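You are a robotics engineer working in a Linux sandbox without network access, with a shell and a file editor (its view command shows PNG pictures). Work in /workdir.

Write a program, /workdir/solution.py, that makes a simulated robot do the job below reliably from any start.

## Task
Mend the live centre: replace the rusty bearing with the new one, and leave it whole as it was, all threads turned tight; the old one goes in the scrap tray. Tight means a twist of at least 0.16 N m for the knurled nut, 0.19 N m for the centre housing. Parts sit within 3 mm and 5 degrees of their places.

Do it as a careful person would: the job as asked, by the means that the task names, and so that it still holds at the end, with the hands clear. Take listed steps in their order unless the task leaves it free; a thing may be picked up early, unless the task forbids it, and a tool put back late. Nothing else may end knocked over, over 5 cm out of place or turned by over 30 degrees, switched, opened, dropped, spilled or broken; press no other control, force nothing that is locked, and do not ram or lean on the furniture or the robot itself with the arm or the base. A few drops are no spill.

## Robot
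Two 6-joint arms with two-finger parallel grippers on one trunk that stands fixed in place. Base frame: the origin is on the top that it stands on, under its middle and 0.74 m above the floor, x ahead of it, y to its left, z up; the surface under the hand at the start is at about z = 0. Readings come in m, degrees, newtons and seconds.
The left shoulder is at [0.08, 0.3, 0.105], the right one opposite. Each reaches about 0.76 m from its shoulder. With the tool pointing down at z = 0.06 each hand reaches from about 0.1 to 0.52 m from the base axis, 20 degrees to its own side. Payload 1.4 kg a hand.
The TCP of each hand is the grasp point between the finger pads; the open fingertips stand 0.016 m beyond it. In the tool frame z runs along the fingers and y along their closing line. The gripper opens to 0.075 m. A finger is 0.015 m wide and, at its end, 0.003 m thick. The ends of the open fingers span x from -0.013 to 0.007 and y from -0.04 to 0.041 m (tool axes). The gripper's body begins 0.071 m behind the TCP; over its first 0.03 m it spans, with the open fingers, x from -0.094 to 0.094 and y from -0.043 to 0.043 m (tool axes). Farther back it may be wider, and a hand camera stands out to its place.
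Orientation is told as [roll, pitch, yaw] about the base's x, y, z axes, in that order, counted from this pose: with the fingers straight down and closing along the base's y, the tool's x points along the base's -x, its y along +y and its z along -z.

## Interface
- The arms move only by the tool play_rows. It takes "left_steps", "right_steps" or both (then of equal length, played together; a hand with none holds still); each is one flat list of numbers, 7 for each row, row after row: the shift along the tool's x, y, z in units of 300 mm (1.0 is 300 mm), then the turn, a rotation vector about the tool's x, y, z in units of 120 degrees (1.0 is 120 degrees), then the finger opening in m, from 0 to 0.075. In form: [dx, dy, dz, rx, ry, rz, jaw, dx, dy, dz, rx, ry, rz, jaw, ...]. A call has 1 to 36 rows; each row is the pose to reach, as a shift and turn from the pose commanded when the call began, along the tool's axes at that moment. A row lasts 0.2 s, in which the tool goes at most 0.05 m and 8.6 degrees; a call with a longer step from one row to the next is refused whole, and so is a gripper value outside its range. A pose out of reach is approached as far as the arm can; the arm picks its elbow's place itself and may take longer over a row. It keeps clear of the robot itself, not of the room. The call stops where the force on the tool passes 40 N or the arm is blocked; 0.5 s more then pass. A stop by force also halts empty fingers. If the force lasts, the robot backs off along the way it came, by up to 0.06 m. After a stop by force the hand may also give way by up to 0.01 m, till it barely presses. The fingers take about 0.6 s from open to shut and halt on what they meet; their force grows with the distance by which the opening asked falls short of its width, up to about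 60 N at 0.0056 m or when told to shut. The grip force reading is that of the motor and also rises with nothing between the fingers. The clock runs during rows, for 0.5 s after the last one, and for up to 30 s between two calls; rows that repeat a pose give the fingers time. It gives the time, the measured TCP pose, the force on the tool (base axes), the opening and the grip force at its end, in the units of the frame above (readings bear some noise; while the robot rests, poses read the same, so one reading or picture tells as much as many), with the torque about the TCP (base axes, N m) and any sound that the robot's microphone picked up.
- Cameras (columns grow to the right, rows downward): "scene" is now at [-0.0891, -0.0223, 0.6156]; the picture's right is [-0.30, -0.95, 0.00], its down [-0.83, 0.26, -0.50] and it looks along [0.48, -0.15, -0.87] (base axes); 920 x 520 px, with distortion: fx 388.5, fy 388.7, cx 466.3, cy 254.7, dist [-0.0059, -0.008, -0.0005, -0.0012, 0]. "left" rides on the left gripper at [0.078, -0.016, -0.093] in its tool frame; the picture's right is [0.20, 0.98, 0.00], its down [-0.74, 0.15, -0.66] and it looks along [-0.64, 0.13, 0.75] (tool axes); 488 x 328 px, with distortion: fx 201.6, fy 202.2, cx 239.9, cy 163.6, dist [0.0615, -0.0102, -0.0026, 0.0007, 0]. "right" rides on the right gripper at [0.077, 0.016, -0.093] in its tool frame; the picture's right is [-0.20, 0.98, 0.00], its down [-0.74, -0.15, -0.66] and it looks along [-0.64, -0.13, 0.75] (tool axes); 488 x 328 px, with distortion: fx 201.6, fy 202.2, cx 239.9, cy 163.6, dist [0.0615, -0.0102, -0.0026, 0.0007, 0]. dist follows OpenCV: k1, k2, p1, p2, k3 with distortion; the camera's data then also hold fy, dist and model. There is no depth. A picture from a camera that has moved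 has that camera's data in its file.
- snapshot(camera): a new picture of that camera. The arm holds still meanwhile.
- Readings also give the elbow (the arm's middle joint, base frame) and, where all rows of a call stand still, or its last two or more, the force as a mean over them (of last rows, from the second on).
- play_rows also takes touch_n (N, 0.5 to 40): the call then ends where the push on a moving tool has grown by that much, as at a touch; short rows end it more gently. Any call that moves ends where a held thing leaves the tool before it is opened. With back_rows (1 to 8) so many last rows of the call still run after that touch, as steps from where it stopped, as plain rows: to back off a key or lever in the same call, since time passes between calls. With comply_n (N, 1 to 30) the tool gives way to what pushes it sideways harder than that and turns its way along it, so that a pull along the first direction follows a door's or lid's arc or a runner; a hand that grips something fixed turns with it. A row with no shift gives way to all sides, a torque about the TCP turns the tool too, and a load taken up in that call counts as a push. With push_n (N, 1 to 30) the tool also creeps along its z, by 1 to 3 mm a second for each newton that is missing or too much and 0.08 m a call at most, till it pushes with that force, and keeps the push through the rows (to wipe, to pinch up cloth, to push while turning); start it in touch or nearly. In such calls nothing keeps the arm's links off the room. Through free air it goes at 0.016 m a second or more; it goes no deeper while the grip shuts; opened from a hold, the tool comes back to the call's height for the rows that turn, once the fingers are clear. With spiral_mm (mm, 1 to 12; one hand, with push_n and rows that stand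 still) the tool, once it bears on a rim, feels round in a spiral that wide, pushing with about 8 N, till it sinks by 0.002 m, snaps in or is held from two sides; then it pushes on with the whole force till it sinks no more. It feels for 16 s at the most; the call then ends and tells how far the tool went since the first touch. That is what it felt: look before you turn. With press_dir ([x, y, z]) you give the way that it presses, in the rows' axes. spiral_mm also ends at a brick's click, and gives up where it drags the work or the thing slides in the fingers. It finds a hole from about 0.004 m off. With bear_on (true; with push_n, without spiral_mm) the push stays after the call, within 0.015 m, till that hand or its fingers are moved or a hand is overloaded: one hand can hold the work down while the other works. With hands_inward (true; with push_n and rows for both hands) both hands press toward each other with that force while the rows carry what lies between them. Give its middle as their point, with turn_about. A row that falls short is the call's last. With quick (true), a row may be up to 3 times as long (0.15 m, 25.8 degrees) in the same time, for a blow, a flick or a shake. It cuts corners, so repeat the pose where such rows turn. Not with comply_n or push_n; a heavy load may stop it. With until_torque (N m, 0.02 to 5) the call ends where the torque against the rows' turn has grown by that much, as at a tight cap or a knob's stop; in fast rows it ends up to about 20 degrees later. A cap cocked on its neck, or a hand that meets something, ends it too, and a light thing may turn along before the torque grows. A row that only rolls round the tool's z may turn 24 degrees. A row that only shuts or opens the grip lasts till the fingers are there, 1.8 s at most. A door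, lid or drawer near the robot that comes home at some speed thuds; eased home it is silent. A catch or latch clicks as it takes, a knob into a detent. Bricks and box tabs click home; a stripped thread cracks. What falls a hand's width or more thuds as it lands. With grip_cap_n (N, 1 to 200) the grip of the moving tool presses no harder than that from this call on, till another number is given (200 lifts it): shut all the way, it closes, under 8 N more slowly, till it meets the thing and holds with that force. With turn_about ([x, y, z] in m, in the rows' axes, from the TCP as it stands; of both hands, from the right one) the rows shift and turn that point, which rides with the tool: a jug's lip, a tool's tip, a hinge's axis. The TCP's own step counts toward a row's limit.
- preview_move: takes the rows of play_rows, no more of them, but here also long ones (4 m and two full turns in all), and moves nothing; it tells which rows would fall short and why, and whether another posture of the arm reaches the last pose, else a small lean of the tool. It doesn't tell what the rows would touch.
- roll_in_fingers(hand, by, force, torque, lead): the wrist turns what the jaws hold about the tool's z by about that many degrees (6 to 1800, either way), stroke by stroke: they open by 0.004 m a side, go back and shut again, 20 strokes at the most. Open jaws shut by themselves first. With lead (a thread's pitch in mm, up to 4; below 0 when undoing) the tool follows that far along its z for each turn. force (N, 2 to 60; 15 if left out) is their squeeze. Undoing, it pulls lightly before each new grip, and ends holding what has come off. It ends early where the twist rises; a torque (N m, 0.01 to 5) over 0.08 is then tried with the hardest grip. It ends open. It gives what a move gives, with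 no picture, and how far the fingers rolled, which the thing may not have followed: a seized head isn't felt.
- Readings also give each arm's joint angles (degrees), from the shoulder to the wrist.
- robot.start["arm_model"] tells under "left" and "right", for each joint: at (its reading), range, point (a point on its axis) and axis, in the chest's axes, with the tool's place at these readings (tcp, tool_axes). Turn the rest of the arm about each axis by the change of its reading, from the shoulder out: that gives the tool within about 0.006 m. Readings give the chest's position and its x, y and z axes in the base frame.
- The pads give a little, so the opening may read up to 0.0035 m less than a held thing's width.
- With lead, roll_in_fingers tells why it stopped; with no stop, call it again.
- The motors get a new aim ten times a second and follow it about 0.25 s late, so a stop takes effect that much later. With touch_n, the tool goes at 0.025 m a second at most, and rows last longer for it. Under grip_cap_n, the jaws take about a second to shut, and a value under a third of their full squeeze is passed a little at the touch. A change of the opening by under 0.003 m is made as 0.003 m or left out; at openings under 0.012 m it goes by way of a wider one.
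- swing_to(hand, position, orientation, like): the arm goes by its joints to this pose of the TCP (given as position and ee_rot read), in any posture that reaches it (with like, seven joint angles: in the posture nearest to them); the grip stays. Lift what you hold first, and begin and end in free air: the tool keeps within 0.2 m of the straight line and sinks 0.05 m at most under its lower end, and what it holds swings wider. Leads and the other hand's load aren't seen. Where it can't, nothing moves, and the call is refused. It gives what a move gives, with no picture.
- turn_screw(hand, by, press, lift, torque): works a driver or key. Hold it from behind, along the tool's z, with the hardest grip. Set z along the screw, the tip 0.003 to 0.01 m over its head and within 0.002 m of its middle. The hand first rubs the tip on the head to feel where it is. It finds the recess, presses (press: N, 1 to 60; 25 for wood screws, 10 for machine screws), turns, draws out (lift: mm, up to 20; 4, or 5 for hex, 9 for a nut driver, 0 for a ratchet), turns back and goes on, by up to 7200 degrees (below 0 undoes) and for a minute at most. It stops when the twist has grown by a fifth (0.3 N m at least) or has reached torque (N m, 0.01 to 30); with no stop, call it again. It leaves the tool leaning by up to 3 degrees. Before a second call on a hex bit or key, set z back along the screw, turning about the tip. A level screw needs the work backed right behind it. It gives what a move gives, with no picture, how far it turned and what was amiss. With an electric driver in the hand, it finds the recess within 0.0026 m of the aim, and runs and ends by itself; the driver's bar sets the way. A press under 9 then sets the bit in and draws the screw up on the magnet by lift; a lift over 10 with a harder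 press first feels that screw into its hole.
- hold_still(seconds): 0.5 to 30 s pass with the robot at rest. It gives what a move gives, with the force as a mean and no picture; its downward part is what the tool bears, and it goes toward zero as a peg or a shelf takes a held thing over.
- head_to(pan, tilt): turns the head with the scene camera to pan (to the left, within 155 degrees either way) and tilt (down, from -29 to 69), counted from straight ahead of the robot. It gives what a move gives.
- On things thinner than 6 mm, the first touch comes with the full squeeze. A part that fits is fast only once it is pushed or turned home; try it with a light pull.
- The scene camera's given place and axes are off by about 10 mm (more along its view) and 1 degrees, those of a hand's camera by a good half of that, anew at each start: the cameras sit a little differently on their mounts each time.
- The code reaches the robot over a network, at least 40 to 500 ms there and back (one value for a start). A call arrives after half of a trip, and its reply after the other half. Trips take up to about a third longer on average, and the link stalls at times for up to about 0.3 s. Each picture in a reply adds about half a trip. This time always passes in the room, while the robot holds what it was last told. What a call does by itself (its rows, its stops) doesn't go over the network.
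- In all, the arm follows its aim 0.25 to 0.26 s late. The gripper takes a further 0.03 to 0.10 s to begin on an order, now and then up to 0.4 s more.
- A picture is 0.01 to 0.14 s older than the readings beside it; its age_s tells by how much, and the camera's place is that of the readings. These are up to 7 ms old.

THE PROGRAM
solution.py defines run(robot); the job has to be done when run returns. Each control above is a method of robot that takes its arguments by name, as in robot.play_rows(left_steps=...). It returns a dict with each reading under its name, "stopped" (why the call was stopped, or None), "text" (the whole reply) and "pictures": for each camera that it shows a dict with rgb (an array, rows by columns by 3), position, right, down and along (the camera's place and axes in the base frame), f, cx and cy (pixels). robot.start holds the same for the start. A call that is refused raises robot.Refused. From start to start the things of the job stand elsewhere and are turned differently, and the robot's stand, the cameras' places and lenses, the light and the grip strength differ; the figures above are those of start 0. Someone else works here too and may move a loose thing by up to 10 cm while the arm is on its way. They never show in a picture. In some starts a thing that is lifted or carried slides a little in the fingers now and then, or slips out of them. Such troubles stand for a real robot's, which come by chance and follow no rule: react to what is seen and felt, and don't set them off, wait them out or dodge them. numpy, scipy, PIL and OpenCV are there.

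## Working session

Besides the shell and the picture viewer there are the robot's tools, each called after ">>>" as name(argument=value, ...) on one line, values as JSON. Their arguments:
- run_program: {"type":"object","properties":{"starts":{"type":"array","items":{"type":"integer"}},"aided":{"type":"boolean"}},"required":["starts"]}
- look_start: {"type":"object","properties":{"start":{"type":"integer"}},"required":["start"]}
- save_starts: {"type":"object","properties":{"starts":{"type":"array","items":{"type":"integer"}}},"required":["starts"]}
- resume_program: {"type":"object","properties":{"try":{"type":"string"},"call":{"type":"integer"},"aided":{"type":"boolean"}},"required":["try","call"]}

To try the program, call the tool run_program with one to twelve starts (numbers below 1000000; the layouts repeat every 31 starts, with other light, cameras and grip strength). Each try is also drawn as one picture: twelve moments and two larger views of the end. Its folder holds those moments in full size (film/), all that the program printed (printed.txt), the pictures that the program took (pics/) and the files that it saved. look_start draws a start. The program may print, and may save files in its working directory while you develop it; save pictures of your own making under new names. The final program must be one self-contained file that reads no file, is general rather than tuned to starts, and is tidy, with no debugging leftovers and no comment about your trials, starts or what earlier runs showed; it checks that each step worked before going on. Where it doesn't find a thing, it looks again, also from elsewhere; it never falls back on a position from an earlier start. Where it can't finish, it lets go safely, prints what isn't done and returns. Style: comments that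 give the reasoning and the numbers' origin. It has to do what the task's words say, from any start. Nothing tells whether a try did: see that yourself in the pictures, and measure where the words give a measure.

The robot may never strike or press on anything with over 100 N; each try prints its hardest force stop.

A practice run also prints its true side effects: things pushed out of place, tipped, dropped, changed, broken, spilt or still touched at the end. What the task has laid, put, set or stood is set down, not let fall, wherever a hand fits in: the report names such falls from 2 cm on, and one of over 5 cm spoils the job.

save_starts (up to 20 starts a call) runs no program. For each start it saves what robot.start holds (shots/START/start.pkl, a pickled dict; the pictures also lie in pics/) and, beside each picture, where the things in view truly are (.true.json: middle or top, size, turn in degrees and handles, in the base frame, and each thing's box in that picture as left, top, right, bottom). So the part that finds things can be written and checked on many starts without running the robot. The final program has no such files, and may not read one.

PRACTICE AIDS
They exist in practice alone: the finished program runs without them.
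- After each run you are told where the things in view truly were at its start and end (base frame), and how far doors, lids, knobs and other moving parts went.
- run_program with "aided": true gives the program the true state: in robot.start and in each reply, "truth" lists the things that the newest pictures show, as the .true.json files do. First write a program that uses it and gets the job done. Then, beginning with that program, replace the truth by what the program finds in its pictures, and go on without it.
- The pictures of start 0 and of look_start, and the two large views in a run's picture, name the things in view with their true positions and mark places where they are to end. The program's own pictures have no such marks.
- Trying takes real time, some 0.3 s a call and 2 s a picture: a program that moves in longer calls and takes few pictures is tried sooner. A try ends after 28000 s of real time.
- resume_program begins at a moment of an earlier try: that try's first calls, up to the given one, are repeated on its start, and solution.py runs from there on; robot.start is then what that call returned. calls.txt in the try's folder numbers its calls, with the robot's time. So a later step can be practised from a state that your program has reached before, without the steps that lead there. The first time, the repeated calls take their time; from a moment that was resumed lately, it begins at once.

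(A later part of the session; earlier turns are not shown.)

View /tmp/w/verify.png

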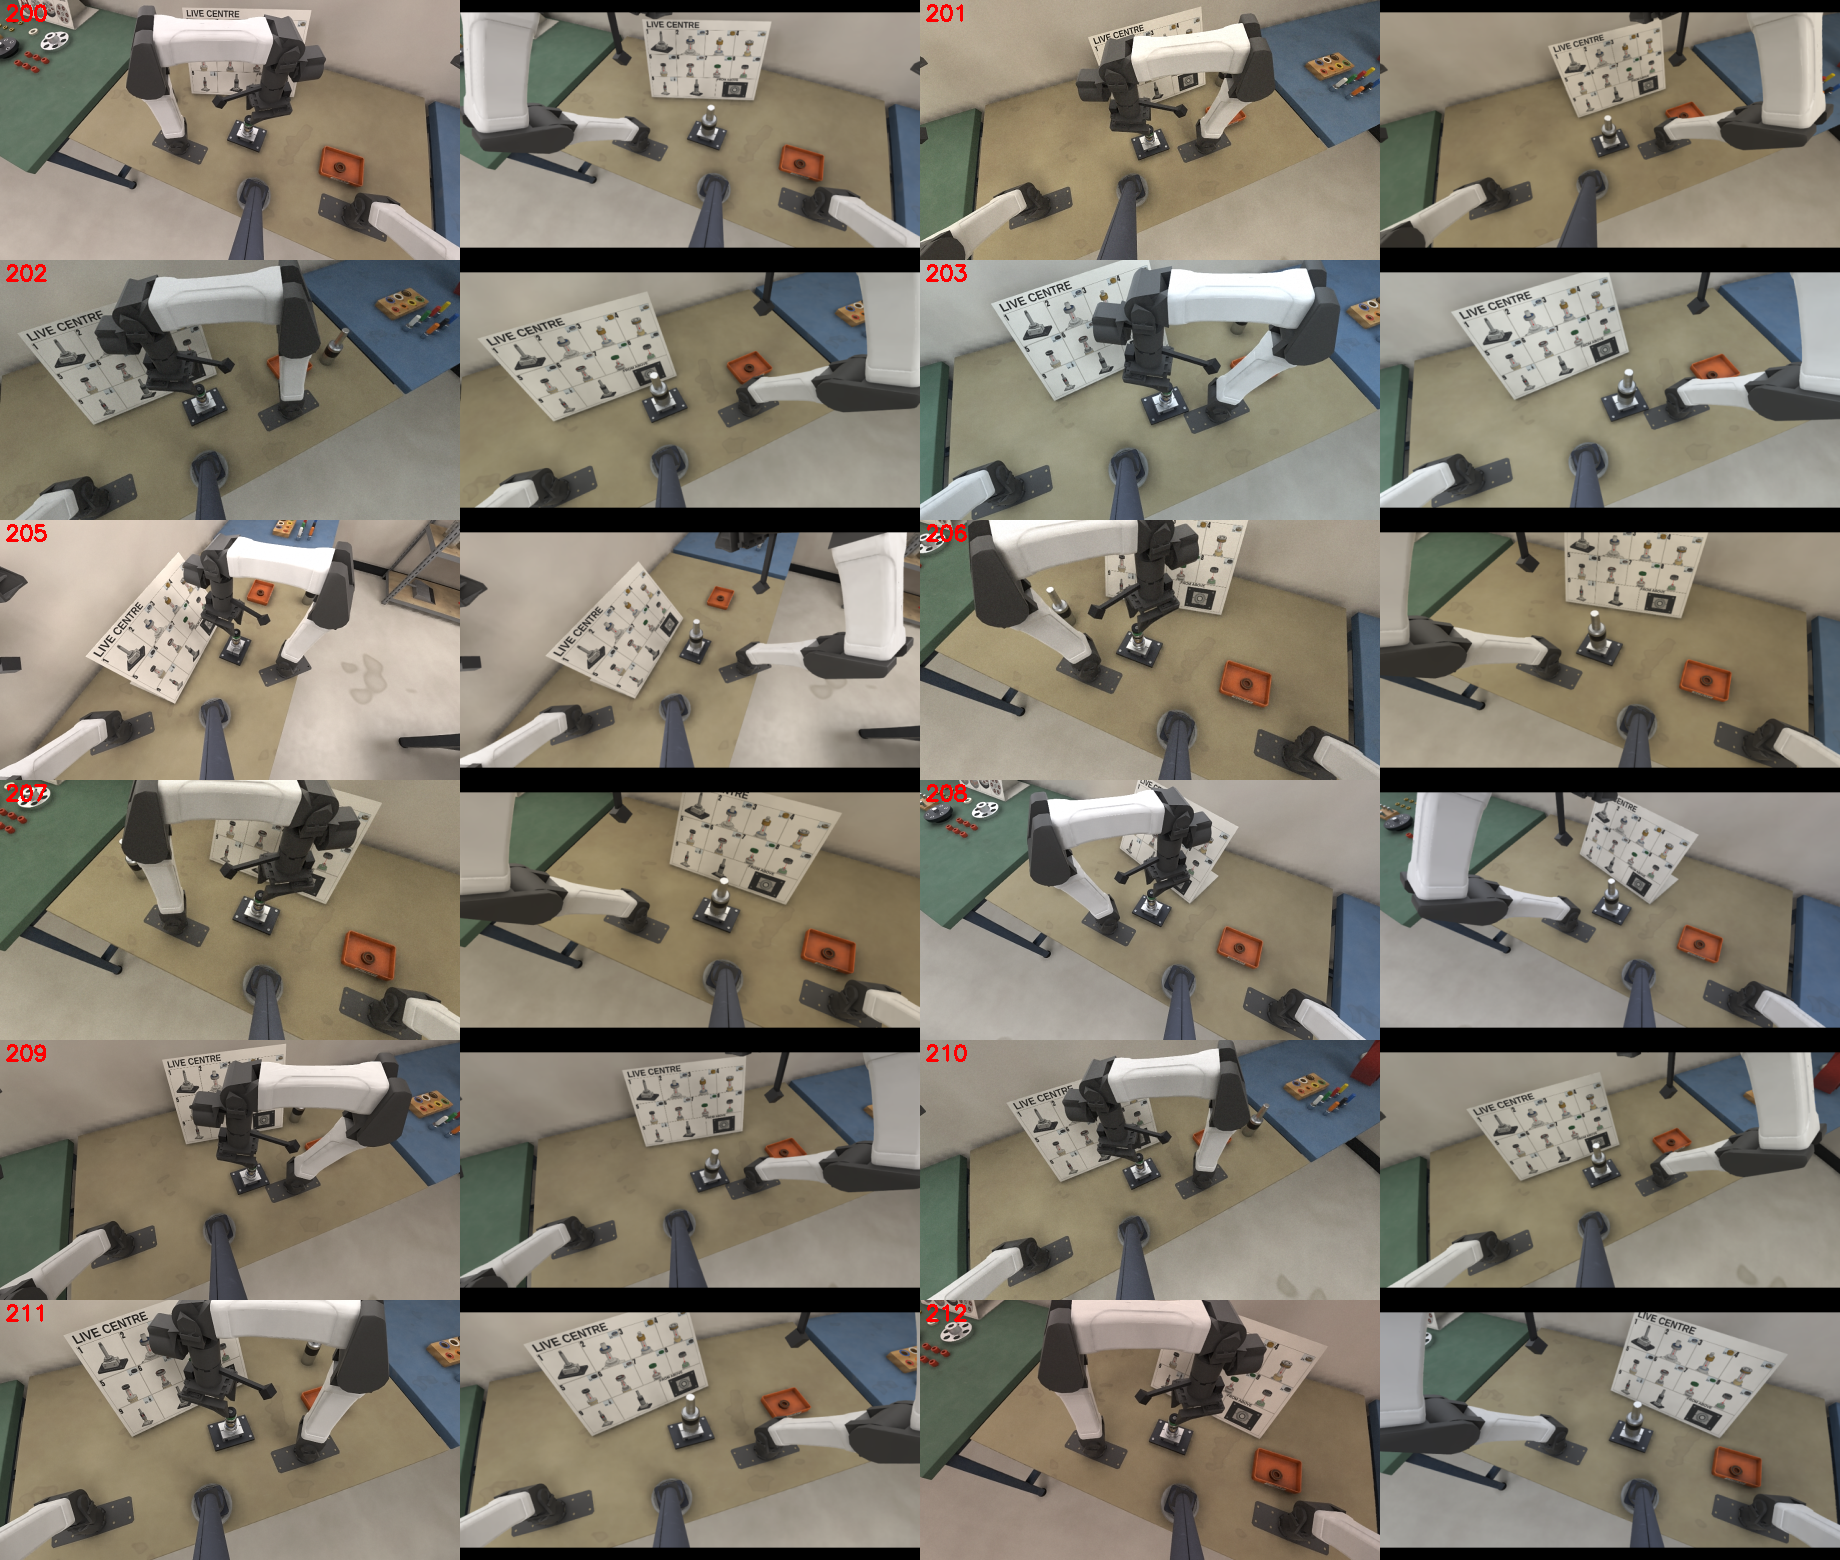

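View /tmp/w/verify2.png

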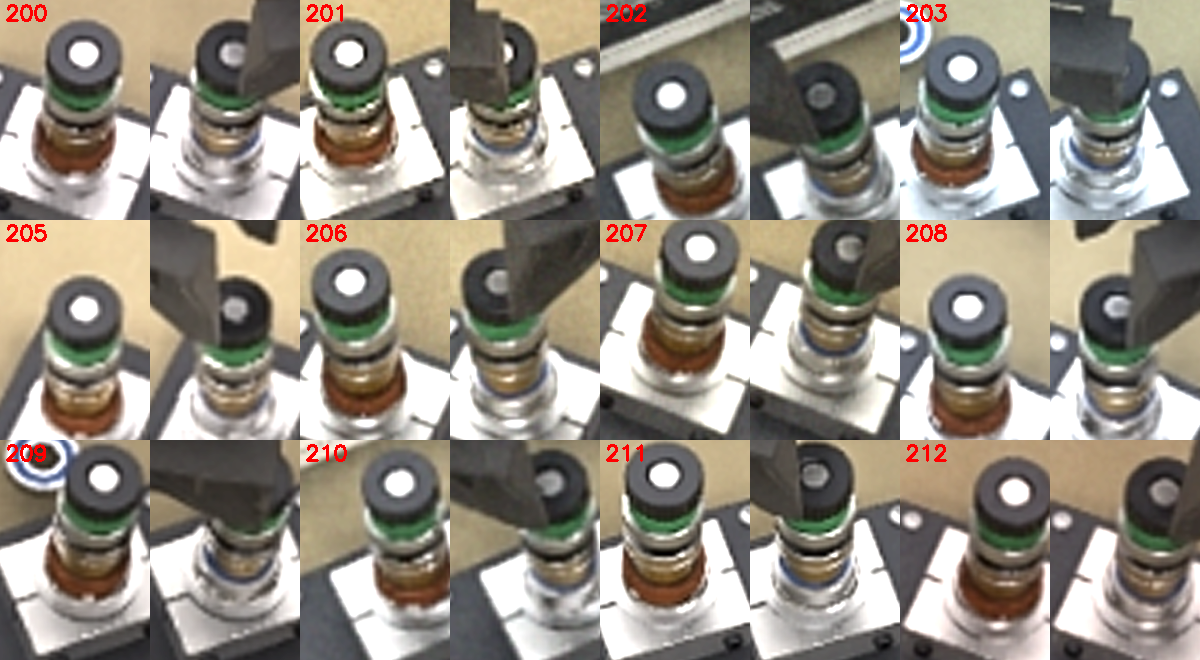

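```bash
cd /workdir; md5sum solution.py runs/058_start188/solution.py runs/059_start212/solution.py; grep -c "slipped out" runs/05[89]_*/printed.txt | grep -v ":0"; cat runs/05[89]_*/printed.txt | grep -o "twist of [0-9.]*" | sort | head -1; cat runs/05[89]_*/printed.txt | grep -c "is mended"
```

```text
10d67c243857dee12ed787e3ed66a86f  solution.py
10d67c243857dee12ed787e3ed66a86f  runs/058_start188/solution.py
10d67c243857dee12ed787e3ed66a86f  runs/059_start212/solution.py
runs/058_start188/printed.txt:1
runs/058_start198/printed.txt:2
runs/059_start200/printed.txt:1
runs/059_start202/printed.txt:2
runs/059_start210/printed.txt:1
runs/059_start212/printed.txt:2
twist of 0.27
24
```

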